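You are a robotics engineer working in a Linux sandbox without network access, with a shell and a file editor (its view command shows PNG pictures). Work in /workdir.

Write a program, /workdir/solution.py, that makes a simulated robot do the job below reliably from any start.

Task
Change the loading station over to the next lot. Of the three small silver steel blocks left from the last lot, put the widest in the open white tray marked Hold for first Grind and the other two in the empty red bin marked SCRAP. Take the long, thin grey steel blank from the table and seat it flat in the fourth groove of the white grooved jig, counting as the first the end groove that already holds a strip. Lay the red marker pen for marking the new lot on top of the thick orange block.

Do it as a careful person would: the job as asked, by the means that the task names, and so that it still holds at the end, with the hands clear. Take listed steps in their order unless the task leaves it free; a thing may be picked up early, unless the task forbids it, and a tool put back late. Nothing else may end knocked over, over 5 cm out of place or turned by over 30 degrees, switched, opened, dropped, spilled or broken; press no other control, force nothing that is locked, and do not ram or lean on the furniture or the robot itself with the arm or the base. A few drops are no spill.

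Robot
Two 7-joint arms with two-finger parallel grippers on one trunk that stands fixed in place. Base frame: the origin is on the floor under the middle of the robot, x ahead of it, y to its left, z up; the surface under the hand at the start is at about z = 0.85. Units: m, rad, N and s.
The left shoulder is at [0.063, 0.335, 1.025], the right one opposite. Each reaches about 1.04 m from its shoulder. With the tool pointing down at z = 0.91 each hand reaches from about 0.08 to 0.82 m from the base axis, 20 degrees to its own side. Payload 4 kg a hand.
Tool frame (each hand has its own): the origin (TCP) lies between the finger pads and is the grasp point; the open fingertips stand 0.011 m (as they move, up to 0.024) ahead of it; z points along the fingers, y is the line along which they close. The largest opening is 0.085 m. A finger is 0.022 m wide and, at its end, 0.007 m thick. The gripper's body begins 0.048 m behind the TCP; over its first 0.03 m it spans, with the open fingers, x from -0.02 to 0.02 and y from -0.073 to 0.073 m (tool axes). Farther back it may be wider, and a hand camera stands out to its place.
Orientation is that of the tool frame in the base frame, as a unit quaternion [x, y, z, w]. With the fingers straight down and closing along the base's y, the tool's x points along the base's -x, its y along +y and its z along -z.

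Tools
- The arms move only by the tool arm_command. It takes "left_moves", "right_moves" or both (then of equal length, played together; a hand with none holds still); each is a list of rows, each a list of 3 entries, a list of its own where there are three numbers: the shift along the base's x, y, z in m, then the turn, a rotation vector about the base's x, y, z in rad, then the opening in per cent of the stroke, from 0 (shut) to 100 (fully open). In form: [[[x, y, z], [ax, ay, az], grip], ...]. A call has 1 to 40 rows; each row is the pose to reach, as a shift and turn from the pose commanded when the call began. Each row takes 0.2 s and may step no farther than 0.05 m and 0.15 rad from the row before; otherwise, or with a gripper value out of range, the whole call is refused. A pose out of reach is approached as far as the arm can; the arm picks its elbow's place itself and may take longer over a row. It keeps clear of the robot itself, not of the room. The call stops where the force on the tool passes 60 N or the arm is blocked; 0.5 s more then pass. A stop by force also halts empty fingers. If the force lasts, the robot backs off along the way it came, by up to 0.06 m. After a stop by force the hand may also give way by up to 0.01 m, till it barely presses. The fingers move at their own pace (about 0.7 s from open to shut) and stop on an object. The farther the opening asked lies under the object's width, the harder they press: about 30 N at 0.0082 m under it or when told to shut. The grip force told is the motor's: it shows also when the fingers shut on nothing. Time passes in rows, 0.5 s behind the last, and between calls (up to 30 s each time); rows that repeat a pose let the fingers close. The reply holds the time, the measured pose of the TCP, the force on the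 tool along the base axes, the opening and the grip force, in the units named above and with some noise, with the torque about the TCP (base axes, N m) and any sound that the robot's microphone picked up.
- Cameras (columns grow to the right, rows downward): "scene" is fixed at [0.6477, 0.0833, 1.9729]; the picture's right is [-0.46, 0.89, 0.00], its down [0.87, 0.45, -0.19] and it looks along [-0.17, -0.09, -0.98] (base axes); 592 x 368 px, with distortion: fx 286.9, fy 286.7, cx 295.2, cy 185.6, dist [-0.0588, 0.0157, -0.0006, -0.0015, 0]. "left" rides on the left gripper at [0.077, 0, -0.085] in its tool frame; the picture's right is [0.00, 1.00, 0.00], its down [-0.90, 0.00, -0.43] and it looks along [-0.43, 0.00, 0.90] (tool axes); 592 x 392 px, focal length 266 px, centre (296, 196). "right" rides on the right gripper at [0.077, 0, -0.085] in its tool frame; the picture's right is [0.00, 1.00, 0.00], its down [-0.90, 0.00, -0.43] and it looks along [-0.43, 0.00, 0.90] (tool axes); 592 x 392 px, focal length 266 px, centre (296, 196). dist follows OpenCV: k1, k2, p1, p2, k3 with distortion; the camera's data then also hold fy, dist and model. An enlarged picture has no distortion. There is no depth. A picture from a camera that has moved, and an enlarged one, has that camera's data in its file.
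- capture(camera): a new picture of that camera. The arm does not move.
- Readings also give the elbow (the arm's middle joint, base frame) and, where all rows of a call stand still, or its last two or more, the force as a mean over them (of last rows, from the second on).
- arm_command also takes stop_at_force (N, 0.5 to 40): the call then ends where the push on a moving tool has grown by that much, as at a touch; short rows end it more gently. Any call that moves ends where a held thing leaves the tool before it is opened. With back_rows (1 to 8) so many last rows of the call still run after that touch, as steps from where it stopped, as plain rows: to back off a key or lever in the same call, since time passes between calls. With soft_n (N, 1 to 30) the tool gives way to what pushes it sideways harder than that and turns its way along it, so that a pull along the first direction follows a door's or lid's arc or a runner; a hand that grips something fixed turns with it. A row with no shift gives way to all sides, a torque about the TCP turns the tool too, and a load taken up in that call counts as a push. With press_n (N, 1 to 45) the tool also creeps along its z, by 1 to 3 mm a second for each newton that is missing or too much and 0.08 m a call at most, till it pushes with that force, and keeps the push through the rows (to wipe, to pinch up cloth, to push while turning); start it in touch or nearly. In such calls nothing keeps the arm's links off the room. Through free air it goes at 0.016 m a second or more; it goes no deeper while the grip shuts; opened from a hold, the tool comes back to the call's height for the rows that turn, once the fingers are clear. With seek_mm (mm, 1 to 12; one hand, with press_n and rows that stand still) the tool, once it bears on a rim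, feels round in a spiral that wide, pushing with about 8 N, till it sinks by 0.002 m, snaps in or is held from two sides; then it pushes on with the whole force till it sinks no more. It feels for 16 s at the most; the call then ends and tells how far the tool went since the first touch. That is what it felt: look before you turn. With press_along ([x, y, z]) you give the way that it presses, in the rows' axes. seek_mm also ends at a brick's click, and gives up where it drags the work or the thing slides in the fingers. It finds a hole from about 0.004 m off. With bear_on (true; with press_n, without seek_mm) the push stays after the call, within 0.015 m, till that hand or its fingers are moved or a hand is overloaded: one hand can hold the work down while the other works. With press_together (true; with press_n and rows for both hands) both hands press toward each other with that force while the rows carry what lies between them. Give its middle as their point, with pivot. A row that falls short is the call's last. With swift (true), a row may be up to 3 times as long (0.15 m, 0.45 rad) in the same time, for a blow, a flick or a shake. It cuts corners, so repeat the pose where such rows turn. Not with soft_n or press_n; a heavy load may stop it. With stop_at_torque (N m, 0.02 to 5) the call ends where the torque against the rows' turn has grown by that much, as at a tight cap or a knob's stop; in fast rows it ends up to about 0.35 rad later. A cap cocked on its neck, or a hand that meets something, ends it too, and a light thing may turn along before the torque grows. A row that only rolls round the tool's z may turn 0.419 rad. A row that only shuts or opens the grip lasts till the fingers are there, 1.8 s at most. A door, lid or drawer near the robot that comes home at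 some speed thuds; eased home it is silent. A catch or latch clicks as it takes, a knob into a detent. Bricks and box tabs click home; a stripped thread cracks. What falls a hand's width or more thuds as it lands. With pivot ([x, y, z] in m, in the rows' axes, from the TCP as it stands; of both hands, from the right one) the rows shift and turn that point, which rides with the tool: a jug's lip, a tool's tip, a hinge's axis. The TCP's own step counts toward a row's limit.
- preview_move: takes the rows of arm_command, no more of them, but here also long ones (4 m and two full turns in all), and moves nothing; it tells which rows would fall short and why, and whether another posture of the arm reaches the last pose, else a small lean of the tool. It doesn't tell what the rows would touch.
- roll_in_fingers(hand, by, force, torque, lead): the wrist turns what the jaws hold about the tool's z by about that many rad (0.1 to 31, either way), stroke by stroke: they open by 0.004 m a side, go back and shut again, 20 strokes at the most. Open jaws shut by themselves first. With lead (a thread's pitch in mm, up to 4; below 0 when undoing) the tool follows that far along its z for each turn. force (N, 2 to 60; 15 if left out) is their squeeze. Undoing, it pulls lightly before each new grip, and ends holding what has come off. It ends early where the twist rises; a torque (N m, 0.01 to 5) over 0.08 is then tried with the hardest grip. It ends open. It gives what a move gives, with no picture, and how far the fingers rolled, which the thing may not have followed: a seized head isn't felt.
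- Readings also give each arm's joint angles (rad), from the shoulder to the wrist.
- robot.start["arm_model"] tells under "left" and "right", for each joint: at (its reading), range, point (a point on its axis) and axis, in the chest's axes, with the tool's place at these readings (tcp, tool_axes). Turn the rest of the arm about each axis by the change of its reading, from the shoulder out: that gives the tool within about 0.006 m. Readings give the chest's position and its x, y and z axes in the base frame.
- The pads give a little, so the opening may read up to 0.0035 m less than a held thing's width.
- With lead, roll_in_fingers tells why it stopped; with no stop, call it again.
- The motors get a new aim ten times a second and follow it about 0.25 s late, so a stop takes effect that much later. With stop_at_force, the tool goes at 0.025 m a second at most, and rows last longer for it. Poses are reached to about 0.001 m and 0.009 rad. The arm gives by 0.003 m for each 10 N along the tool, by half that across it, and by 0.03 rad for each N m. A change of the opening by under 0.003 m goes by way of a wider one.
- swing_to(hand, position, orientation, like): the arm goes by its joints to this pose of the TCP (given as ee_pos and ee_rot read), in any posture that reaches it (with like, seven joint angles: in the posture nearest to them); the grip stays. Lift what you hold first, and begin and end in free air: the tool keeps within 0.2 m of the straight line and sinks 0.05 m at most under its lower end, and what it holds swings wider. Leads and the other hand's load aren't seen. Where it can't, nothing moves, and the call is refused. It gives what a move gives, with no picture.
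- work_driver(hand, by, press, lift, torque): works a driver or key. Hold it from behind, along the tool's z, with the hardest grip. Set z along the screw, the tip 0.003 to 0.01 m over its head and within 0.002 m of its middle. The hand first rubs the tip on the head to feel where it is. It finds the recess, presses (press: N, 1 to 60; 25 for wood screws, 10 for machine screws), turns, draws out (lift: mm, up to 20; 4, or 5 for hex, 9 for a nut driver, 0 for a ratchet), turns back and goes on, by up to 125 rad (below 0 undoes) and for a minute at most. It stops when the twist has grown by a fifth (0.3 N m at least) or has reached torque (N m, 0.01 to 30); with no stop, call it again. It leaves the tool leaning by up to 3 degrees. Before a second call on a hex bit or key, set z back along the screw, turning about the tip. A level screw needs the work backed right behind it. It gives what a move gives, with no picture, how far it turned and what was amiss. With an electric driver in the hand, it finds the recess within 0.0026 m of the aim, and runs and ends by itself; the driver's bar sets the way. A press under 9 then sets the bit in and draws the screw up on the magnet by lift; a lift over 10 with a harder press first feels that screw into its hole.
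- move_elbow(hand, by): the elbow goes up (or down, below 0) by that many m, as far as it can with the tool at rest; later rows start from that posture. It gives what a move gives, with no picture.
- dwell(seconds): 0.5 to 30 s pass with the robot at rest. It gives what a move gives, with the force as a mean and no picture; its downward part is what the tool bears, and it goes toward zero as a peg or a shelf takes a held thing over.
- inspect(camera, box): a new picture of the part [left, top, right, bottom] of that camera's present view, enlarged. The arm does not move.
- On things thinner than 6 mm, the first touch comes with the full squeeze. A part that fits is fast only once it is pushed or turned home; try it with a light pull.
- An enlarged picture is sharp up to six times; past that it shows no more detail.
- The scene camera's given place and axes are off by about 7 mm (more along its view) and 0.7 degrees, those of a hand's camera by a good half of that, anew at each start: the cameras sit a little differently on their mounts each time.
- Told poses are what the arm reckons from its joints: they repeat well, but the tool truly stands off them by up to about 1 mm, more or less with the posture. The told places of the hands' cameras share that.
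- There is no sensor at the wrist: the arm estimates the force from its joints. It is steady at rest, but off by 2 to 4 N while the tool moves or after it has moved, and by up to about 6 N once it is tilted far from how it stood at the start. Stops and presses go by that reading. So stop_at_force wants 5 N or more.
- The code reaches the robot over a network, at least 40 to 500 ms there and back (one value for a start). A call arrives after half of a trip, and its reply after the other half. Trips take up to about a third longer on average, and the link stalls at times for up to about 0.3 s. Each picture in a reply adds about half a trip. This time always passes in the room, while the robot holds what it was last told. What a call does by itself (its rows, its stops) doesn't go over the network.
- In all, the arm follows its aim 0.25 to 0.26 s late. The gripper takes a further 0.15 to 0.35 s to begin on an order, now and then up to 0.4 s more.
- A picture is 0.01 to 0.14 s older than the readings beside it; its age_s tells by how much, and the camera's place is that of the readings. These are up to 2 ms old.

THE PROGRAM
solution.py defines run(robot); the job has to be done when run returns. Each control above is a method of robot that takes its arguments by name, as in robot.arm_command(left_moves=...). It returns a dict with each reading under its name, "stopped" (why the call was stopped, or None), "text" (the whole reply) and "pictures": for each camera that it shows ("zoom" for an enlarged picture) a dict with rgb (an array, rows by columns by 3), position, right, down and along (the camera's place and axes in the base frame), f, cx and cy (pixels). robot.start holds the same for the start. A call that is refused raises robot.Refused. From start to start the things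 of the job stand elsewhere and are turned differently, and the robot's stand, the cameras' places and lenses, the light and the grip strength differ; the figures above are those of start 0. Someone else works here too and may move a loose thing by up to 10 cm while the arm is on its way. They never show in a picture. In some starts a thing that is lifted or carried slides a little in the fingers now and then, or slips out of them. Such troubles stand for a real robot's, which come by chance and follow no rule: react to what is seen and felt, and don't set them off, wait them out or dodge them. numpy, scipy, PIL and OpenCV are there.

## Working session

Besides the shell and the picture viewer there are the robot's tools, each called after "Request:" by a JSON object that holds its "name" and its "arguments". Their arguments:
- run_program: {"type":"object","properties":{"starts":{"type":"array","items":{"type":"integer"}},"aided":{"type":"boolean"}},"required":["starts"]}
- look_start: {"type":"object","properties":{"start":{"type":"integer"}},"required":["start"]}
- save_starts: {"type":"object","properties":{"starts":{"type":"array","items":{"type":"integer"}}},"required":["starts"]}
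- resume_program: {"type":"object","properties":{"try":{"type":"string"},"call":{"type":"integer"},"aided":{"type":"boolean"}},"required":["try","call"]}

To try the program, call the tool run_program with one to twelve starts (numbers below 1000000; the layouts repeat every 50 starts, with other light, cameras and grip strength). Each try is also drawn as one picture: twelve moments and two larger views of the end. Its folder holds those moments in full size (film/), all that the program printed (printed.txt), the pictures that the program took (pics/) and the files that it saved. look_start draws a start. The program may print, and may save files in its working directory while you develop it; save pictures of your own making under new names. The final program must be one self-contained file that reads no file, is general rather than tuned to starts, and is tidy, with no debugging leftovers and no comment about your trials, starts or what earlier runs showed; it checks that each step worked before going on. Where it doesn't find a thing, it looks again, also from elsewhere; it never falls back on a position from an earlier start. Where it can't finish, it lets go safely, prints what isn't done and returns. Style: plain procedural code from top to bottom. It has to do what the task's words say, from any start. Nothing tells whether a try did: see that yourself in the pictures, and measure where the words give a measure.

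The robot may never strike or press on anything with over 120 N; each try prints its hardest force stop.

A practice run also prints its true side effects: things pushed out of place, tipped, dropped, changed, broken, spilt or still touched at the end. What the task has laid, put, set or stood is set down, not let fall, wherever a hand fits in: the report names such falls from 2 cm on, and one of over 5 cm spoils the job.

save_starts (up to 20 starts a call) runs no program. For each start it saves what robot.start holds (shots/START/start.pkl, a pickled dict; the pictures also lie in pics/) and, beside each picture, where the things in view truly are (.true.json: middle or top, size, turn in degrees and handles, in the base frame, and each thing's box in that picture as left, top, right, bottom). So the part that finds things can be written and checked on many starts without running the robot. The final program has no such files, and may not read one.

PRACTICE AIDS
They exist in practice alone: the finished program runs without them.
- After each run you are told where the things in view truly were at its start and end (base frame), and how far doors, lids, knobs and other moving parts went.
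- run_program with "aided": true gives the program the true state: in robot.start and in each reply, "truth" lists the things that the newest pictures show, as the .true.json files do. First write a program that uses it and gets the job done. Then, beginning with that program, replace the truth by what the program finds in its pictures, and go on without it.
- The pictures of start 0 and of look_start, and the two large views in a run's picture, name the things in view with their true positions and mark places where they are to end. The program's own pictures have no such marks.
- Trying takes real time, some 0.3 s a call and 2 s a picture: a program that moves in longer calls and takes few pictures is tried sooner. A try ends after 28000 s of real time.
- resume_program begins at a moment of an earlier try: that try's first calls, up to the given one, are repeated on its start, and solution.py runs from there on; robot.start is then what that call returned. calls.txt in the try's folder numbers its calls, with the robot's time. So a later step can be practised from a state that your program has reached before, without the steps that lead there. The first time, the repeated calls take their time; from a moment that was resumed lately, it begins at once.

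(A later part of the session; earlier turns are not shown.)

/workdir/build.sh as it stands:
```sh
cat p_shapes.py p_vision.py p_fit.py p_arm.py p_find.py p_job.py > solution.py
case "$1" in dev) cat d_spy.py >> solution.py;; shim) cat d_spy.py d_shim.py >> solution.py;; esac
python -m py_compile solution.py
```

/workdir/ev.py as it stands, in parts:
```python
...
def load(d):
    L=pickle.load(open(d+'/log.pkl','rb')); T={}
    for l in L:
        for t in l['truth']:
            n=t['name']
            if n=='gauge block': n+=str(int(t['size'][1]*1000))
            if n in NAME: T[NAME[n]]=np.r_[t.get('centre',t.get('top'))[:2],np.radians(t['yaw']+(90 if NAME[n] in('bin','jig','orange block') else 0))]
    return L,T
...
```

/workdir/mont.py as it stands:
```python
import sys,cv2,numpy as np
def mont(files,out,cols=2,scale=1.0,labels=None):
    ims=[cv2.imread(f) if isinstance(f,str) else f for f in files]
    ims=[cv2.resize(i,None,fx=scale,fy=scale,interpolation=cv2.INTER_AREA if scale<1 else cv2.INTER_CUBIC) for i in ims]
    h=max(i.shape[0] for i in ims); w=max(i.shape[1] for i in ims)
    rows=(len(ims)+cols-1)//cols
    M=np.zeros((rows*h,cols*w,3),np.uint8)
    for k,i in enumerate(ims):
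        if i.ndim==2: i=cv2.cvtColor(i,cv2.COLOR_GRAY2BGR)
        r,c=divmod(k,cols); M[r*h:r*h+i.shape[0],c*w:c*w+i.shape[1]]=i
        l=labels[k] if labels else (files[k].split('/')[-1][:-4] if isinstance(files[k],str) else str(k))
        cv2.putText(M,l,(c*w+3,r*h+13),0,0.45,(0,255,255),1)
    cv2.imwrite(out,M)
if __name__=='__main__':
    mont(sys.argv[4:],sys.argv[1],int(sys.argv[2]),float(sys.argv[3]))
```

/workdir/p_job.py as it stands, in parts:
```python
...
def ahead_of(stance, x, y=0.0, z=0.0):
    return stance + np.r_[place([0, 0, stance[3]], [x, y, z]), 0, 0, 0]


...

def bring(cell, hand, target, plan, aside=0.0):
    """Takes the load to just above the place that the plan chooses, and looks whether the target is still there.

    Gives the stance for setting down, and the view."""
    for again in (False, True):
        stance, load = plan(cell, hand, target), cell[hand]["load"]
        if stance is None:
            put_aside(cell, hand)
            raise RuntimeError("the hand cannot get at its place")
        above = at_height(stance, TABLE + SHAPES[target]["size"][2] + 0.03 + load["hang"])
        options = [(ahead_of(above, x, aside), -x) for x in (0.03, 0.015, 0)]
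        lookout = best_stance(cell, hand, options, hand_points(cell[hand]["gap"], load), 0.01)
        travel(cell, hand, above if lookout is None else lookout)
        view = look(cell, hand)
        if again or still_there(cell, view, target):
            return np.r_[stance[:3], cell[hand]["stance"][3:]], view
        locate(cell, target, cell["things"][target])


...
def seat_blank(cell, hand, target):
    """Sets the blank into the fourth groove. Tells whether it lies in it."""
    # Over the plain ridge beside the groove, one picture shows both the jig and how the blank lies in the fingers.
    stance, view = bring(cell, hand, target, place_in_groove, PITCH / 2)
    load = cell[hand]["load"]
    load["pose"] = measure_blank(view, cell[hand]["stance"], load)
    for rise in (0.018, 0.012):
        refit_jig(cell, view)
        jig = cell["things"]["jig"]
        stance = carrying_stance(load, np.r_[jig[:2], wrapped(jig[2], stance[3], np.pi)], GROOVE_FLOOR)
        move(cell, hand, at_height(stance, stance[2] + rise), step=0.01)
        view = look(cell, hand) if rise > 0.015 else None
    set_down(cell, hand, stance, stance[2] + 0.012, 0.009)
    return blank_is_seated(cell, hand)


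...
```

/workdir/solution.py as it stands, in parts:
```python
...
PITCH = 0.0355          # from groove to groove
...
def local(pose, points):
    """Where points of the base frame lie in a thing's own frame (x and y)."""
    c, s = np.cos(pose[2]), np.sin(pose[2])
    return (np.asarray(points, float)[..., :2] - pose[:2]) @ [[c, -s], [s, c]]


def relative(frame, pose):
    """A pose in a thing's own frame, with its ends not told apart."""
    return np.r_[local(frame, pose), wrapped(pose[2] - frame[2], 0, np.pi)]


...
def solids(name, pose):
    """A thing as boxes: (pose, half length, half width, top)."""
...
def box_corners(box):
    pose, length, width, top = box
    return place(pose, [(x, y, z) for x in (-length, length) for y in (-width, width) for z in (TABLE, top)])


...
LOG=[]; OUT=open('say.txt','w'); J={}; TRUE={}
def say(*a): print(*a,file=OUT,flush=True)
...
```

View /workdir/pics/a.png

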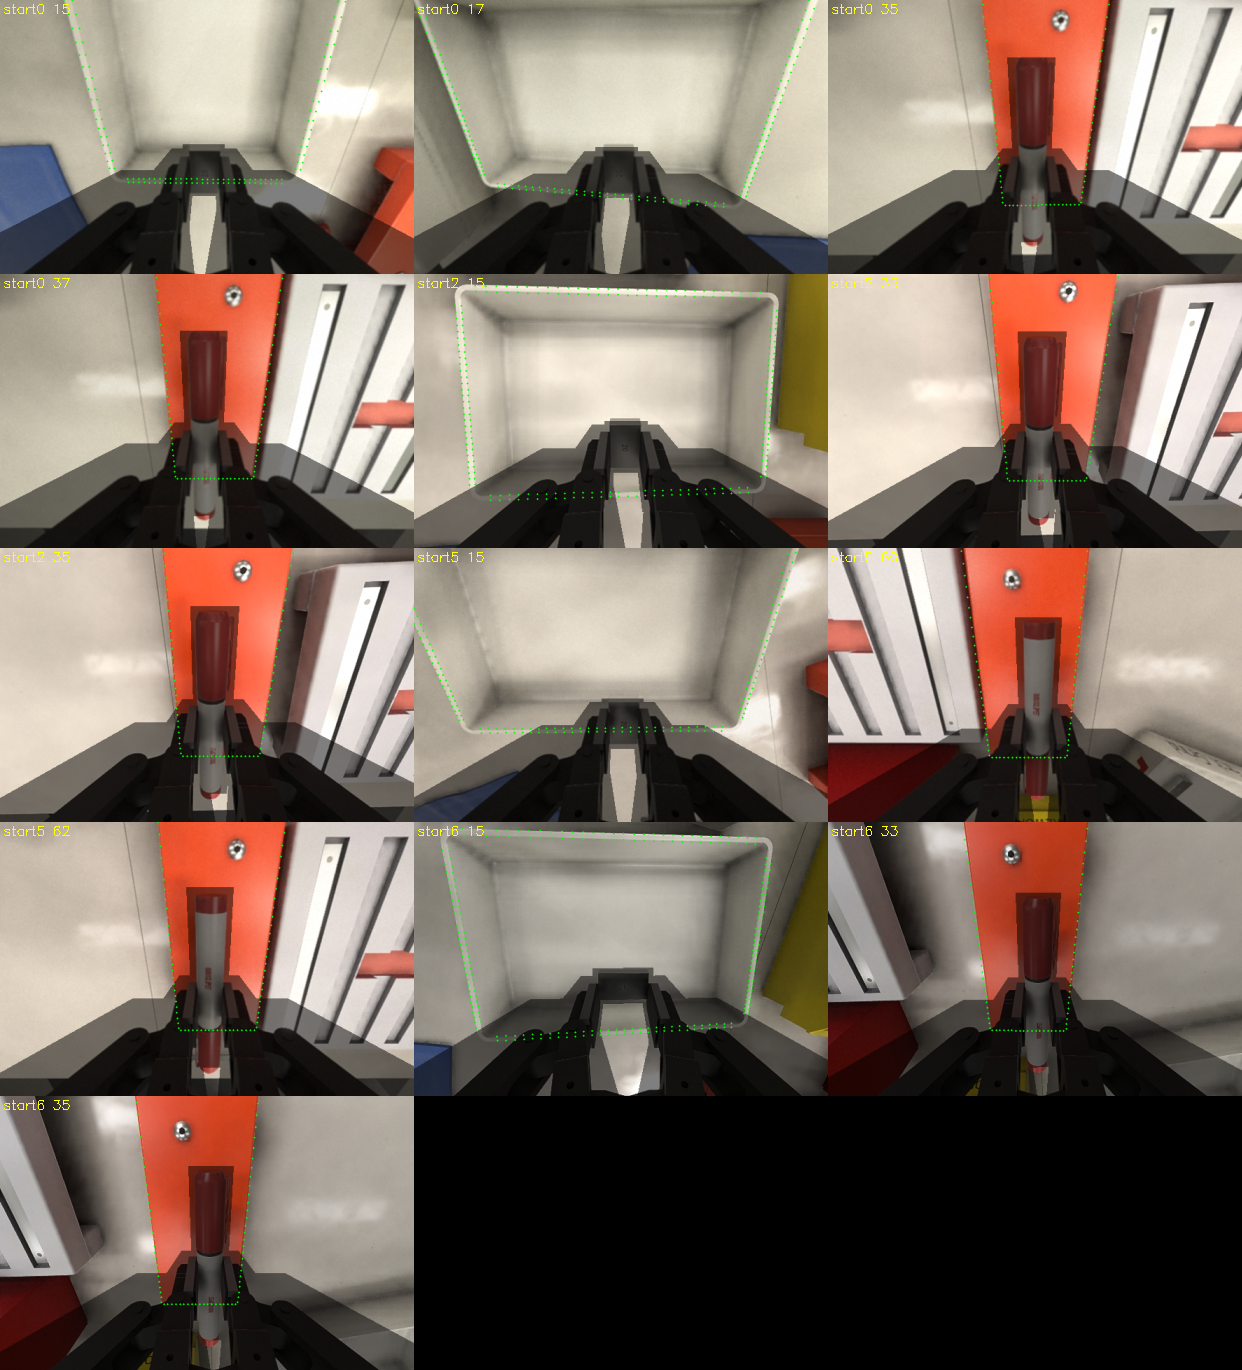

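```bash
cd /workdir && cat > sub.py <<'EOF'
def sub(path,a,b,n=1):
    s=open(path).read(); assert s.count(a)>=1,(path,a); open(path,'w').write(s.replace(a,b) if n==0 else s.replace(a,b,n))
EOF
python - <<'EOF'
from sub import sub
sub('p_job.py','''def bring(cell, hand, target, plan, aside=0.0):
    """Takes the load to just above the place that the plan chooses, and looks whether the target is still there.

    Gives the stance for setting down, and the view."""''','''def bring(cell, hand, target, plan, beside=None):
    """Takes the load to just above the place that the plan chooses, and looks whether the target is still there.

    It looks from the given step beside the place, or else from where the target's near edge is in view.
    Gives the stance for setting down, and the view."""''')
sub('p_job.py','''        options = [(ahead_of(above, x, aside), -x) for x in (0.03, 0.015, 0)]
''','''        corners = np.vstack([box_corners(box) for box in solids(target, cell["things"][target])])
        x, y = beside or (np.clip(local(stance[[0, 1, 3]], corners)[:, 0].min() + 0.083, -0.06, 0.03), 0)
        options = [(ahead_of(above, part * x, y), -0.02 * part) for part in (1, 0.5, 0)]
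''')
sub('p_job.py','bring(cell, hand, target, place_in_groove, PITCH / 2)','bring(cell, hand, target, place_in_groove, (0.03, PITCH / 2))')
sub('p_job.py','set_down(cell, hand, stance, stance[2] + 0.012, 0.009)','set_down(cell, hand, stance, stance[2] + 0.015, 0.013)')
sub('p_job.py','''    for rise in (0.018, 0.012):''','''    for rise in (0.02, 0.015):''')
sub('p_job.py','if rise > 0.015 else None','if rise > 0.018 else None')
EOF
cat > d_mis.py <<'EOF'

STEPS=[STEPS[3]]
ERR=[(0,0.003,0),(0.005,0,0),(0,0,0.03),(0,-0.0022,0),(0,0.001,-0.02),(0,-PITCH,0),(0.01,0.004,0.15),(0,0,0)]
_sd,_bs=set_down,blank_is_seated
def set_down(cell,hand,stance,clear,slack):
    if stance[2]>0.89 and ERR:
        e=ERR.pop(0); say('   INJECT',e); stance=ahead_of(stance,e[0],e[1])+[0,0,0,e[2],0,0]
    _sd(cell,hand,stance,clear,slack)
def blank_is_seated(cell,hand):
    r=_bs(cell,hand); t=TRUE['blank']
    say('   SEATED',r,'pic',len(LOG)-1,(relative(TRUE['jig'],t)*[1000,1000,57.3]).round(1),t[3:])
    return r and not ERR
EOF
./build.sh dev && cat d_mis.py >> solution.py
```

```text
(no output)
```

Request:
{"name": "run_program", "arguments": {"starts": [51,53], "aided": true}}

```text
start 51: the program ran to its end; ended at 606 s after 109 calls; force stops 0; side effects: none; picture: runs/025_start51/film.png
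truly, at the start (base frame, m): gauge block middle [0.36, -0.125, 0.854], turned 114.0 degrees; scrap bin middle [0.71, -0.261, 0.907], turned 0.0 degrees; gauge block middle [0.358, -0.223, 0.854], turned 162.0 degrees; gauge block middle [0.631, 0.137, 0.854], turned -138.0 degrees; parts tray middle [0.824, 0.232, 0.876], turned -90.0 degrees; steel blank middle [0.316, -0.072, 0.851], turned -91.0 degrees; fourth jig groove top [0.536, -0.186, 0.9], turned -90.0 degrees; marker pen middle [0.536, 0.163, 0.859], turned -32.0 degrees; stop block middle [0.559, -0.009, 0.875], turned -90.0 degrees; ground strip middle [0.536, -0.08, 0.902], turned 0.0 degrees; loading jig middle [0.536, -0.206, 0.878], turned -90.0 degrees
truly, at the end (base frame, m): scrap bin middle [0.71, -0.261, 0.907], turned 0.0 degrees; gauge block middle [0.358, -0.223, 0.854], turned 162.0 degrees; gauge block middle [0.631, 0.137, 0.854], turned -138.0 degrees; parts tray middle [0.824, 0.232, 0.876], turned -90.0 degrees; steel blank middle [0.537, -0.186, 0.902], turned 180.0 degrees; fourth jig groove top [0.536, -0.186, 0.9], turned -90.0 degrees; marker pen middle [0.536, 0.163, 0.859], turned -32.0 degrees; stop block middle [0.559, -0.009, 0.875], turned -90.0 degrees; acrylic frame middle [0.468, -0.662, 0.854], turned -92.0 degrees; plastic guide middle [0.47, -0.595, 0.86], turned -92.0 degrees; plastic spacer middle [0.456, -0.534, 0.862], turned -95.0 degrees; plastic spacer middle [0.466, -0.542, 0.86], turned -91.0 degrees; plastic spacer middle [0.457, -0.534, 0.86], turned -91.0 degrees; plastic spacer middle [0.465, -0.527, 0.86], turned -91.0 degrees; microfibre cloth middle [0.491, 0.569, 0.853], its own corners [[0.317, 0.73, 0.853], [0.332, 0.406, 0.854], [0.655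, 0.415, 0.853], [0.64, 0.738, 0.855]], 100% lying open; plastic spacer middle [0.46, -0.519, 0.86], turned -91.0 degrees
truly, parts that move: line two start button slides from 0 (shut) to 4 (open) mm: -0 at the start, -0 to -0 on the way, -0 at the end; line two direction switch turns from -45 (shut) to 45 (open) degrees: 0 at the start, 0 to 0 on the way, 0 at the end
Not done: seat the blank in the fourth groove (found no blank).

start 53: the program ran to its end; ended at 1530 s after 280 calls; force stops 0; side effects: none; picture: runs/025_start53/film.png
truly, at the start (base frame, m): gauge block middle [0.255, -0.103, 0.854], turned -29.0 degrees; scrap bin middle [0.596, -0.134, 0.907], turned -18.0 degrees; gauge block middle [0.307, -0.279, 0.854], turned 8.0 degrees; gauge block middle [0.437, 0.211, 0.854], turned -152.0 degrees; parts tray middle [0.674, 0.332, 0.876], turned -90.0 degrees; steel blank middle [0.243, 0.082, 0.851], turned 92.0 degrees; fourth jig groove top [0.386, -0.086, 0.9], turned -90.0 degrees; marker pen middle [0.346, 0.219, 0.859], turned 69.0 degrees; stop block middle [0.409, 0.091, 0.875], turned -90.0 degrees; loading jig middle [0.386, -0.106, 0.878], turned -90.0 degrees; ground strip middle [0.386, 0.02, 0.902], turned 0.0 degrees; line two start button middle [0.723, -0.132, 0.982], slid to -0.0 (shut 0.0, open 0.004); plastic guide middle [0.32, -0.393, 0.86], turned -91.0 degrees; plastic spacer middle [0.307, -0.411, 0.86], turned -91.0 degrees; plastic spacer middle [0.318, -0.419, 0.862], turned -95.0 degrees; plastic spacer middle [0.31, -0.419, 0.86], turned -91.0 degrees
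truly, at the end (base frame, m): gauge block middle [0.255, -0.103, 0.854], turned -29.0 degrees; scrap bin middle [0.596, -0.134, 0.907], turned -18.0 degrees; gauge block middle [0.307, -0.279, 0.854], turned 8.0 degrees; gauge block middle [0.437, 0.211, 0.854], turned -152.0 degrees; parts tray middle [0.674, 0.332, 0.876], turned -90.0 degrees; steel blank middle [0.386, -0.087, 0.902], turned -180.0 degrees; fourth jig groove top [0.386, -0.086, 0.9], turned -90.0 degrees; marker pen middle [0.346, 0.219, 0.859], turned 69.0 degrees; stop block middle [0.409, 0.091, 0.875], turned -90.0 degrees; microfibre cloth middle [0.341, 0.669, 0.853], its own corners [[0.167, 0.83, 0.853], [0.182, 0.506, 0.854], [0.505, 0.515, 0.853], [0.49, 0.838, 0.855]], 100% lying open; acrylic frame middle [0.318, -0.562, 0.854], turned -92.0 degrees; plastic guide middle [0.32, -0.495, 0.86], turned -92.0 degrees; parts tray middle [0.547, -0.746, 0.876], turned -92.0 degrees; plastic spacer middle [0.316, -0.442, 0.86], turned -91.0 degrees; plastic spacer middle [0.306, -0.434, 0.862], turned -95.0 degrees; plastic spacer middle [0.307, -0.434, 0.86], turned -91.0 degrees
truly, parts that move: line two start button slides from 0 (shut) to 4 (open) mm: -0 at the start, -0 to -0 on the way, -0 at the end; line one start button slides from 0 (shut) to 4 (open) mm: -0 at the start, -0 to -0 on the way, -0 at the end; line two direction switch turns from -45 (shut) to 45 (open) degrees: 0 at the start, 0 to 0 on the way, 0 at the end
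Not done: seat the blank in the fourth groove (found no blank).
```

```bash
cd /workdir; for d in runs/025*; do echo == $d; grep "TROUBLE R[u]\|INJECT\|SEATED\|HELD\|MOVED" $d/say.txt | cut -c1-150; done
```

```text
== runs/025_start51
   HELD [4.89 1.45 0.23] plan [3. 0. 0.] true [ 2.37 -0.64  0.  ]
   INJECT (0, 0.003, 0)
   SEATED True pic 16 [1. 0. 0.] [0.901 0.903 0.   ]
== runs/025_start53
   HELD [2.4  1.41 0.8 ] plan [3. 0. 0.] true [ 2.72  0.35 -0.35]
   INJECT (0, 0.003, 0)
   SEATED True pic 17 [ 0. -1.  0.] [0.901 0.903 0.   ]
   TROUBLE RuntimeError('the fingers did not close on it')
   TROUBLE RuntimeError('the left hand did not get through: out of reach')
   TROUBLE RuntimeError('the fingers did not close on it')
```

```bash
cd /workdir && python - <<'EOF'
import pickle,glob
from mont import mont
ims=[];labs=[]
for d in sorted(glob.glob('runs/02[015]*')):
    L=pickle.load(open(d+'/log.pkl','rb'))
    k=0
    for i,l in enumerate(L):
        if l['name'].startswith('blank_is') and k<1:
            k+=1; ims.append(l['pic']['rgb'][...,::-1].copy()); labs.append(f"{d[5:]} {i} {l['pic']['rgb'].shape}")
mont(ims,'pics/a.png',3,0.7,labs)
EOF
grep -A8 "TROUBLE R[u]" runs/025_start53/say.txt | head -0; grep -B7 "TROUBLE R[u]" runs/025_start53/say.txt | cut -c1-220
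```

```text
#113 563.3 r SWING [0.3809, -0.6497, 1.0836] F [1.0, 1.3, 0.5] gap 0.0851 0.1 j [-0.8, 0.3, -0.0, 1.3, 0.0, 1.5, 2.4] 
#114 570.3 l move/travel/pick_up 30r g33 [0.2356, -0.2887, 0.9046] F [-0.3, 0.9, 0.6] gap 0.0285 0.0 j [1.3, 0.9, -0.3, 0.9, 0.6, 1.4, -1.8] 
#115 571.6 l pick_up/do_step/run 2r g33 [0.2356, -0.2887, 0.9047] F [-0.3, 0.9, 1.3] gap 0.0285 0.1 j [1.3, 0.9, -0.3, 0.9, 0.6, 1.4, -1.8] 
#116 572.5 l move/pick_up/do_step 1r g33 [0.237, -0.2897, 0.9033] F [0.0, 0.7, -0.2] gap 0.0285 0.0 j [1.3, 0.9, -0.3, 0.9, 0.6, 1.4, -1.8] 
#117 576.6 l <genexpr>/lower/pick_up 17r g33 [0.236, -0.2883, 0.8759] F [-0.2, 0.2, 2.4] gap 0.0285 0.5 j [1.3, 1.0, -0.3, 1.0, 0.6, 1.3, -1.8] ['stopped in row 17 (left hand): the force on the tool changed by as muc']
#118 577.5 l pick_up/do_step/run 1r g33 [0.2361, -0.2896, 0.8761] F [1.3, 0.1, 2.9] gap 0.0288 0.1 j [1.3, 1.0, -0.3, 1.0, 0.6, 1.3, -1.8] 
#119 579.2 l pick_up/do_step/run 2r g8 [0.235, -0.2897, 0.8766] F [-0.5, 1.3, 4.4] gap 0.0064 1.4 j [1.3, 1.0, -0.3, 1.0, 0.6, 1.3, -1.8] 
   TROUBLE RuntimeError('the fingers did not close on it')
--
#174 PIC 70 right look_closely:['blank']
   seen ['blank'] on table 1.5s: 0.38 blank [0.239, -0.29, 0.157] err 146.5,203.2mm 9.0deg | 0.25 blank [0.24, -0.259, 3.031] err 146.3,172.5mm -6.3deg | 0.24 blank [0.232, -0.32, 0.393] err 153.5,232.9mm 22.5deg
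#175 926.6 r move/travel/go_over 24r g100 [0.2397, -0.2896, 0.9756] F [0.2, 1.4, -0.2] gap 0.0851 0.1 j [0.2, -0.2, -0.0, 2.3, -0.0, 1.1, 2.8] 
#176 PIC 71 right look_closely:['blank']
   seen ['blank'] on table 1.5s: 0.30 blank [0.225, -0.319, 0.483] err 160.7,231.7mm 27.7deg | 0.29 blank [0.237, -0.292, 0.163] err 148.8,205.3mm 9.3deg | 0.25 blank [0.239, -0.269, 0.015] err 146.6,182.5mm 0.8deg
#177 931.4 r move/travel/park 12r g100 [0.3805, -0.6504, 1.0839] F [1.8, 0.1, 1.1] gap 0.0851 0.1 j [-0.4, 0.4, 0.6, 1.3, -0.2, 1.5, 2.6] 
#178 938.2 l move/travel/pick_up 31r g33 [0.2413, -0.2835, 1.0279] F [1.5, 0.4, -0.3] gap 0.0275 0.0 j [1.4, 0.9, 0.1, 0.6, 0.3, 1.7, -1.6] 
   TROUBLE RuntimeError('the left hand did not get through: out of reach')
--
#188 987.8 r move/travel/park 12r g100 [0.3796, -0.6497, 1.0837] F [1.2, 1.0, -0.4] gap 0.0851 0.0 j [-0.3, 0.4, 0.7, 1.3, -0.2, 1.5, 2.6] 
#189 996.2 l move/travel/pick_up 33r g33 [0.2031, -0.2929, 0.9044] F [-0.1, 0.1, 0.5] gap 0.0275 0.1 j [1.0, 1.0, -0.5, 0.8, 0.2, 1.4, 1.6] 
#190 997.3 l pick_up/do_step/run 2r g33 [0.2031, -0.2929, 0.9043] F [0.2, 0.0, 0.5] gap 0.0275 0.1 j [1.0, 1.0, -0.5, 0.8, 0.2, 1.4, 1.6] 
#191 998.2 l move/pick_up/do_step 1r g33 [0.2044, -0.2936, 0.9043] F [-0.1, 0.4, -0.1] gap 0.0275 0.1 j [1.0, 1.0, -0.5, 0.8, 0.2, 1.4, 1.6] 
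#192 1002.5 l <genexpr>/lower/pick_up 18r g33 [0.2047, -0.2937, 0.8759] F [-0.7, -0.3, 1.5] gap 0.0275 0.2 j [1.0, 1.0, -0.5, 0.8, 0.2, 1.4, 1.6] ['stopped in row 18 (left hand): the force on the tool changed by as muc']
#193 1003.4 l pick_up/do_step/run 1r g33 [0.2045, -0.2939, 0.8759] F [-1.0, 1.0, 2.8] gap 0.0275 0.3 j [1.0, 1.1, -0.5, 0.8, 0.2, 1.4, 1.7] 
#194 1005.3 l pick_up/do_step/run 2r g8 [0.2048, -0.2936, 0.8764] F [-0.7, 0.4, 4.1] gap 0.0064 1.4 j [1.0, 1.0, -0.5, 0.8, 0.2, 1.4, 1.7] 
   TROUBLE RuntimeError('the fingers did not close on it')
```

View /workdir/pics/a.png

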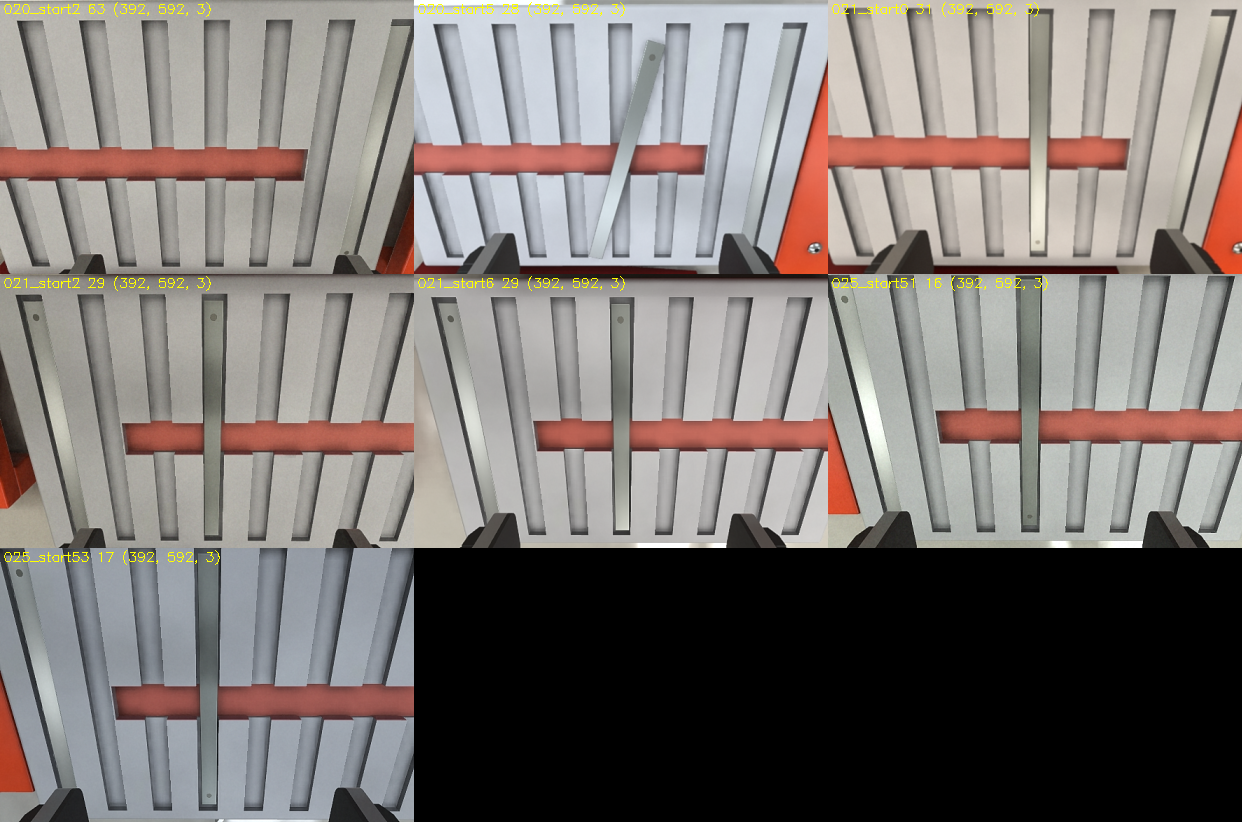

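```bash
cd /workdir && ls && cat build.sh && wc -l p_*.py d_*.py && cat p_shapes.py p_vision.py
```

```text
__pycache__
build.sh
cal.py
cand_blank.pkl
cand_block.pkl
cand_marker.pkl
crop.py
d_mis.py
d_shim.py
d_spy.py
ev.py
ev2.py
ev3.py
ev4.py
ev5.py
ev6.py
ex.py
g2.py
g3.py
grid.py
lib0.py
mont.py
old
ov.py
p_arm.py
p_find.py
p_fit.py
p_job.py
p_shapes.py
p_vision.py
pics
rep.sh
runs
say.txt
shots
show.py
solution.py
start0
sub.py
t1.py
t2.py
t3.py
t_b.py
t_mech.py
tab.py
util.py
vis0.py
cat p_shapes.py p_vision.py p_fit.py p_arm.py p_find.py p_job.py > solution.py
case "$1" in dev) cat d_spy.py >> solution.py;; shim) cat d_spy.py d_shim.py >> solution.py;; esac
python -m py_compile solution.py
  234 p_arm.py
  254 p_find.py
  144 p_fit.py
  349 p_job.py
  100 p_shapes.py
  167 p_vision.py
   12 d_mis.py
   26 d_shim.py
   72 d_spy.py
 1358 total
"""Changes the loading station over to the next lot. Units: m, rad, N."""
import cv2
import numpy as np
from scipy.ndimage import gaussian_filter1d, maximum_filter1d
from scipy.optimize import least_squares
from scipy.spatial.transform import Rotation

TABLE = 0.85
PITCH = 0.0355          # from groove to groove
MOUNT_ERROR = np.array([0.003, 0.003, 0.006, 0.005, 0.005, 0.005])


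# ---------------------------------------------------------------- what the things look like
# Each thing has its own frame: x along it, z up from what it stands on. The jig's frame lies in
# the middle of the fourth groove from the closed end of the cross channel, with y toward that end.

def mirrored(layer, x, y, length, breadth):
    """A part of a shape together with its mirror images."""
    return [(layer, a, b, length, breadth) for a in {x, -x} for b in {y, -y}]


def loop(length, width, z, corner=0.001):
    """The four edges of a level rectangle, anticlockwise, without its corners."""
    x, y = length / 2, width / 2
    return [((-x + corner, -y, z), (x - corner, -y, z)), ((x, -y + corner, z), (x, y - corner, z)),
            ((x - corner, y, z), (-x + corner, y, z)), ((-x, y - corner, z), (-x, -y + corner, z))]


def steel_bar(length, width, height, step, zoom, gaps):
    return {"size": (length, width, height), "cell": 0.001, "step": step, "period": 180, "apart": 0.012,
            "parts": mirrored("side", length / 4, width / 2, length / 2 - 0.004, 0)
            + mirrored("end", length / 2, 0, 0, width - 0.003)
            + mirrored("no side", length / 2 + 0.011, width / 2, 0.004, 0)
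            + mirrored("calm", 0, width / 2 + 0.009, length, 0.004)
            + mirrored("plain", length / 4, 0, length / 2, width - 0.003),
            "level": height, "least": 0.28, "sure": 0.48, "gaps": gaps,
            "view turn": 0, "view height": 0.1, "zoom": zoom}


def groove_edges():
    """The upper edges of the jig's grooves and cross channel, with the brighter top on their left."""
    edges = []
    for y in PITCH * np.arange(-4, 4):
        for near, far in ((0.016, 0.085), (-0.085, -0.016)):
            edges += [((far, y - 0.0075), (near, y - 0.0075)), ((near, y + 0.0075), (far, y + 0.0075))]
        edges += [((0.0888, y + 0.005), (0.0888, y - 0.005)), ((-0.0888, y - 0.005), (-0.0888, y + 0.005))]
        if -4.5 * PITCH < y - PITCH < 0.5 * PITCH:
            edges += [((0.0115, y - 0.011), (0.0115, y - 0.025)), ((-0.0115, y - 0.025), (-0.0115, y - 0.011))]
    return [((*a, 0.056), (*b, 0.056)) for a, b in edges]


NARROW, WIDE = [148, 76, 444, 272], [118, 36, 474, 272]
SHAPES = {
    "block 20": steel_bar(0.035, 0.020, 0.009, 6, NARROW, [(0.018, 0.0215), (0.033, 0.0365), (0.0078, 0.0095)]),
    "block 10": steel_bar(0.035, 0.010, 0.009, 6, NARROW, [(0.0035, 0.011), (0.033, 0.0365)]),
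    "block 5": steel_bar(0.035, 0.005, 0.009, 6, NARROW, [(0.0035, 0.011), (0.033, 0.0365)]),
    "blank": steel_bar(0.172, 0.012, 0.002, 1.5, WIDE, [(0.0117, 0.0135)]),
    "marker": {
        "size": (0.135, 0.018, 0.018), "level": 0.009, "cell": 0.002, "step": 3, "period": 360, "apart": 0.03,
        "parts": [("red", 0.034, 0, 0.016, 0.008), ("red", 0.055, 0, 0.016, 0.008),
                  ("warm", -0.064, 0, 0.004, 0.008), ("plain", -0.048, 0, 0.02, 0.008),
                  ("plain", 0.004, 0, 0.02, 0.008), ("end", 0.0675, 0, 0, 0.008),
                  ("side", 0.045, 0.009, 0.036, 0), ("side", 0.045, -0.009, 0.036, 0)],
        "edges": loop(0.135, 0.018, 0.009, 0.004), "reach": (0.005, 0.003, 0.002),
        "least": 0.55, "sure": 0.68, "gaps": [(0.014, 0.024)], "view turn": 0, "view height": 0.1, "zoom": WIDE},
    "orange block": {
        "size": (0.198, 0.079, 0.05), "level": 0.05, "cell": 0.003, "step": 3, "period": 180, "apart": 0.05,
        "parts": mirrored("orange", 0.05, 0.02, 0.09, 0.034)
        + mirrored("side", 0.05, 0.0395, 0.09, 0) + mirrored("end", 0.099, 0, 0, 0.07),
        "corners": [(x, y, z) for x in (-0.099, 0.099) for y in (-0.0395, 0.0395) for z in (0, 0.05)],
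        "above": 0, "layer": "warm", "sign": 1, "reach": (0.02, 0.008, 0.003),
        "least": 0.5, "sure": 0.6, "view turn": np.pi / 2, "view height": 0.11, "zoom": None},
    "bin": {
        "size": (0.302, 0.102, 0.115), "level": 0.115, "cell": 0.004, "step": 4, "period": 360, "apart": 0.05,
        "parts": [("red", x, y, 0.075, 0.04) for x in (-0.06, 0.02, 0.105) for y in (-0.025, 0.025)]
        + [("side", x, y, 0.11, 0) for x in (-0.035, 0.085) for y in (-0.05, 0.05)],
        "corners": [(x, y, z) for y in (-0.051, 0.051)
                    for x, z in ((0.151, 0), (0.151, 0.115), (-0.098, 0.115), (-0.151, 0.062), (-0.13, 0))],
        "above": 0.05, "layer": "red", "sign": 1, "reach": (0.04, 0.025, 0.01, 0.004),
        "least": 0.5, "sure": 0.6, "view turn": np.pi / 2, "view height": 0.06, "zoom": None},
    "tray": {
        "size": (0.26, 0.174, 0.052), "level": 0.052, "cell": 0.0025, "step": 2, "period": 180, "apart": 0.05,
        "parts": mirrored("side rim", 0.06, 0.0848, 0.11, 0) + mirrored("end rim", 0.1275, 0.04, 0, 0.07)
        + mirrored("plain", 0.06, 0, 0.11, 0.15) + [("calm", 0, 0, 0.16, 0.08)],
        "edges": loop(0.26, 0.174, 0.052, 0.012) + [(b, a) for a, b in loop(0.251, 0.165, 0.052, 0.008)],
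        "sign": 1, "reach": (0.006, 0.003, 0.002),
        "least": 0.55, "sure": 0.68, "view turn": np.pi / 2, "view height": 0.11, "zoom": None},
    "jig": {
        "size": (0.198, 0.345, 0.056), "level": 0.056, "cell": 0.0025, "step": 2, "period": 360, "apart": 0.02,
        "parts": [("warm", 0, y, 0.016, 0.01) for y in (-0.155, -0.145, -0.1, -0.05, 0.034, 0.042, 0.05)]
        + [("plain", 0, y, 0.016, 0.005) for y in (0.072, 0.079, 0.086)] + mirrored("plain", 0.06, 0, 0.05, 0.24)
        + mirrored("plain", 0.024, 0.04, 0.006, 0.08) + [("plain", x, -0.12, 0.006, 0.06) for x in (-0.024, 0.024)],
        "edges": groove_edges(), "sign": 1, "reach": (0.006, 0.003, 0.0015, 0.001),
        "least": 0.6, "sure": 0.75, "view turn": 0, "view height": 0.11, "zoom": None},
}
BLOCKS = ("block 20", "block 10", "block 5")


LARGE = ("jig", "orange block", "bin", "tray")
STEEL = BLOCKS + ("blank",)
# ---------------------------------------------------------------- pictures

def unit(vectors):
    return vectors / np.linalg.norm(vectors, axis=-1, keepdims=True)


def wrapped(angle, near, period=2 * np.pi):
    return near + (angle - near + period / 2) % period - period / 2


def place(pose, points):
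    """Points of a thing's own frame in the base frame; pose is (x, y, yaw)."""
    c, s = np.cos(pose[2]), np.sin(pose[2])
    return np.asarray(points, float) @ [[c, s, 0], [-s, c, 0], [0, 0, 1]] + [pose[0], pose[1], 0]


def local(pose, points):
    """Where points of the base frame lie in a thing's own frame (x and y)."""
    c, s = np.cos(pose[2]), np.sin(pose[2])
    return (np.asarray(points, float)[..., :2] - pose[:2]) @ [[c, -s], [s, c]]


def relative(frame, pose):
    """A pose in a thing's own frame, with its ends not told apart."""
    return np.r_[local(frame, pose), wrapped(pose[2] - frame[2], 0, np.pi)]


def alike(pose, other, distance, turn):
    difference = relative(pose, other)
    return np.linalg.norm(difference[:2]) < distance and abs(difference[2]) < turn


def mounted(view, mount):
    """The view with its told place corrected by a shift and a turn in the camera's axes."""
    position, axes = view["told"]
    return {**view, "position": position + axes @ mount[:3],
            "axes": axes @ Rotation.from_rotvec(mount[3:]).as_matrix()}


def make_view(picture, mount):
    axes = np.column_stack([picture["right"], picture["down"], picture["along"]])
    rgb = picture["rgb"].astype(np.float32)
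    return mounted({"rgb": cv2.GaussianBlur(rgb, (0, 0), 0.8), "free": np.ones(rgb.shape[:2], np.uint8),
                    "grey": np.log(rgb @ np.float32([0.2, 0.5, 0.3]) + 20),
                    "told": (np.array(picture["position"]), Rotation.from_matrix(axes).as_matrix()),
                    "f": picture["f"], "centre": np.array([picture["cx"], picture["cy"]])}, mount)


def project(view, points):
    rays = (np.asarray(points, float) - view["position"]) @ view["axes"]
    return view["centre"] + view["f"] * rays[..., :2] / np.maximum(rays[..., 2:], 1e-3)


def masked(view, bodies):
    """The view without what these bodies, given by their corners, cover."""
    free = view["free"].copy()
    for corners in bodies:
        cv2.fillConvexPoly(free, cv2.convexHull(np.int32(project(view, corners).clip(-2e4, 2e4))), 0)
    return {**view, "free": free}


def sample(image, pixels):
    flat = (pixels - 0.5).astype(np.float32).reshape(len(pixels), -1, 2)
    values = cv2.remap(image, flat, None, cv2.INTER_LINEAR, borderMode=cv2.BORDER_REPLICATE)
    return values.reshape(pixels.shape[:-1] + image.shape[2:])


def in_view(view, pixels, border):
    inside = (pixels > border).all(-1) & (pixels < np.array(view["free"].shape[::-1]) - border).all(-1)
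    return inside & (sample(view["free"], pixels) > 0).reshape(inside.shape)


def ramp(values, low, high):
    return np.clip((values - low) / (high - low), 0, 1)


def colours(rgb):
    """How well each pixel fits the colours that the things are told apart by."""
    r, g, b = np.moveaxis(rgb, -1, 0)
    top = np.maximum(np.maximum(r, g), b) + 5
    saturation = 1 - (np.minimum(np.minimum(r, g), b) + 5) / top
    redness, yellowness = (r - g) / top, (g - b) / top
    return {"plain": ramp(saturation, 0.36, 0.24) * ramp(top, 45, 80),
            "warm": ramp(redness, 0.2, 0.35),
            "red": ramp(redness, 0.35, 0.5) * ramp(yellowness, 0.085, 0.045),
            "orange": ramp(redness, 0.3, 0.45) * ramp(yellowness, 0.03, 0.07) * ramp(top, 110, 150)}


def colour_along(view, layer, points):
    return colours(sample(view["rgb"], project(view, points)))[layer]


def search(view, shapes, centre, half, base=TABLE, count=8):
    """Matches shapes of one kind to the picture, seen from above, where they stand at the base height.

    A shape's parts are rectangles, each of which should show an edge or a colour.
    Gives the best separate matches round the centre as (score, name, pose)."""
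    kind, half = SHAPES[shapes[0]], np.asarray(half)
    cell, margin = kind["cell"], max(kind["size"]) / 2 + 0.02
    corner = np.asarray(centre[:2]) - half - margin
    xs, ys = (corner[i] + np.arange(0, 2 * (half[i] + margin), cell / 2) for i in (0, 1))
    pixels = project(view, np.stack(np.broadcast_arrays(xs[None], ys[:, None], base + kind["level"]), -1))
    seen = in_view(view, pixels, 1)
    if seen.sum() * cell ** 2 / 4 < kind["size"][0] * kind["size"][1] / 2:
        return []
    left, top, width, height = cv2.boundingRect(seen.astype(np.uint8))
    crop = np.s_[top:top + height // 2 * 2, left:left + width // 2 * 2]
    corner = np.array([xs[left], ys[top]]) + cell / 4
    size = np.array([width // 2, height // 2])
    rgb, grey, seen = (cv2.resize(image, size, interpolation=cv2.INTER_AREA) for image in (
        sample(view["rgb"], pixels[crop]), sample(view["grey"], pixels[crop]), np.float32(seen[crop])))
    sharp = cv2.GaussianBlur(grey, (0, 0), 0.6) - cv2.GaussianBlur(grey, (0, 0), 2.5)
    slope = np.hypot(*np.gradient(sharp))
    noise = 0.004 + 0.8 * np.quantile(slope[seen > 0.9], 0.35)
    maps = {**colours(rgb), "calm": 1 / (1 + (cv2.blur(slope, (3, 3)) / (2.5 * noise)) ** 2)}
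    needed = {part[0] for name in shapes for part in SHAPES[name]["parts"]}
    hidden = np.float32(0 if shapes[0] in STEEL else 0.3)
    maps = {name: maps[name] * seen + max(hidden, 0.4 if name == "calm" else 0.15) * (1 - seen)
            for name in needed & set(maps)}

    found = []
    for yaw in np.radians(np.arange(0, kind["period"], kind["step"])):
        turn = np.array([[np.cos(yaw), -np.sin(yaw)], [np.sin(yaw), np.cos(yaw)]])
        extent = np.int32(abs(turn.T) @ size)
        warp = np.c_[turn, size / 2 - turn @ extent / 2]
        turned = {name: cv2.warpAffine(image, warp, extent, flags=cv2.INTER_LINEAR | cv2.WARP_INVERSE_MAP)
                  for name, image in {**maps, "sharp": sharp, "seen": seen}.items()}
        shown = turned["seen"] > 0.9
        for name, dx, dy, run, across in (("side", 0, 1, (9, 1), (3, 1)), ("end", 1, 0, (1, 5), (1, 3))):
            if name in needed:
                edge = cv2.blur(cv2.Sobel(turned["sharp"], -1, dx, dy, ksize=1, scale=0.5), run) ** 2
                askew = cv2.blur(cv2.Sobel(turned["sharp"], -1, dy, dx, ksize=1, scale=0.5) ** 2, run)
                edge /= cv2.dilate(edge, np.ones(across), iterations=3) + askew + (2 * noise) ** 2
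                turned[name] = np.where(shown, cv2.dilate(edge, np.ones(across)), hidden)
                turned["no " + name] = 1 - turned[name]
            if name + " rim" in needed:
                ridge = -cv2.blur(cv2.Sobel(turned["sharp"], -1, 2 * dx, 2 * dy, ksize=1), run)
                ridge = cv2.dilate(np.maximum(ridge, 0), np.ones(across))
                turned[name + " rim"] = np.where(shown, ridge / (ridge + 2 * noise), hidden)
        pad = int(margin / cell) + 2
        logs = {}
        for name in shapes:
            total = np.zeros(extent[::-1], np.float32)
            for layer, u, v, length, breadth in SHAPES[name]["parts"]:
                window = (int(length / cell / 2) * 2 + 1, int(breadth / cell / 2) * 2 + 1)
                if (layer, window) not in logs:
                    mean = np.pad(cv2.blur(turned[layer], window), pad)
                    logs[layer, window] = np.log(np.maximum(mean, 0) + 0.03)
                column, row = pad + round(u / cell), pad + round(v / cell)
                total += logs[layer, window][row:row + extent[1], column:column + extent[0]]
            total /= len(SHAPES[name]["parts"])
            rows, columns = np.nonzero((total == cv2.dilate(total, np.ones((9, 9)))) & (total > np.log(max(0.3, hidden + 0.06))))
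            for row, column in zip(rows, columns):
                at = corner + cell * (warp @ [column, row, 1])
                if (abs(at - centre[:2]) <= half).all():
                    found.append((float(np.exp(total[row, column])), name, np.r_[at, yaw]))
    return best_apart(found, kind["apart"], count)


def best_apart(matches, apart, count):
    kept = []
    for match in sorted(matches, key=lambda match: -match[0]):
        if all(np.linalg.norm(match[2][:2] - other[2][:2]) > apart for other in kept):
            kept.append(match)
        if len(kept) == count:
            break
    return kept
```

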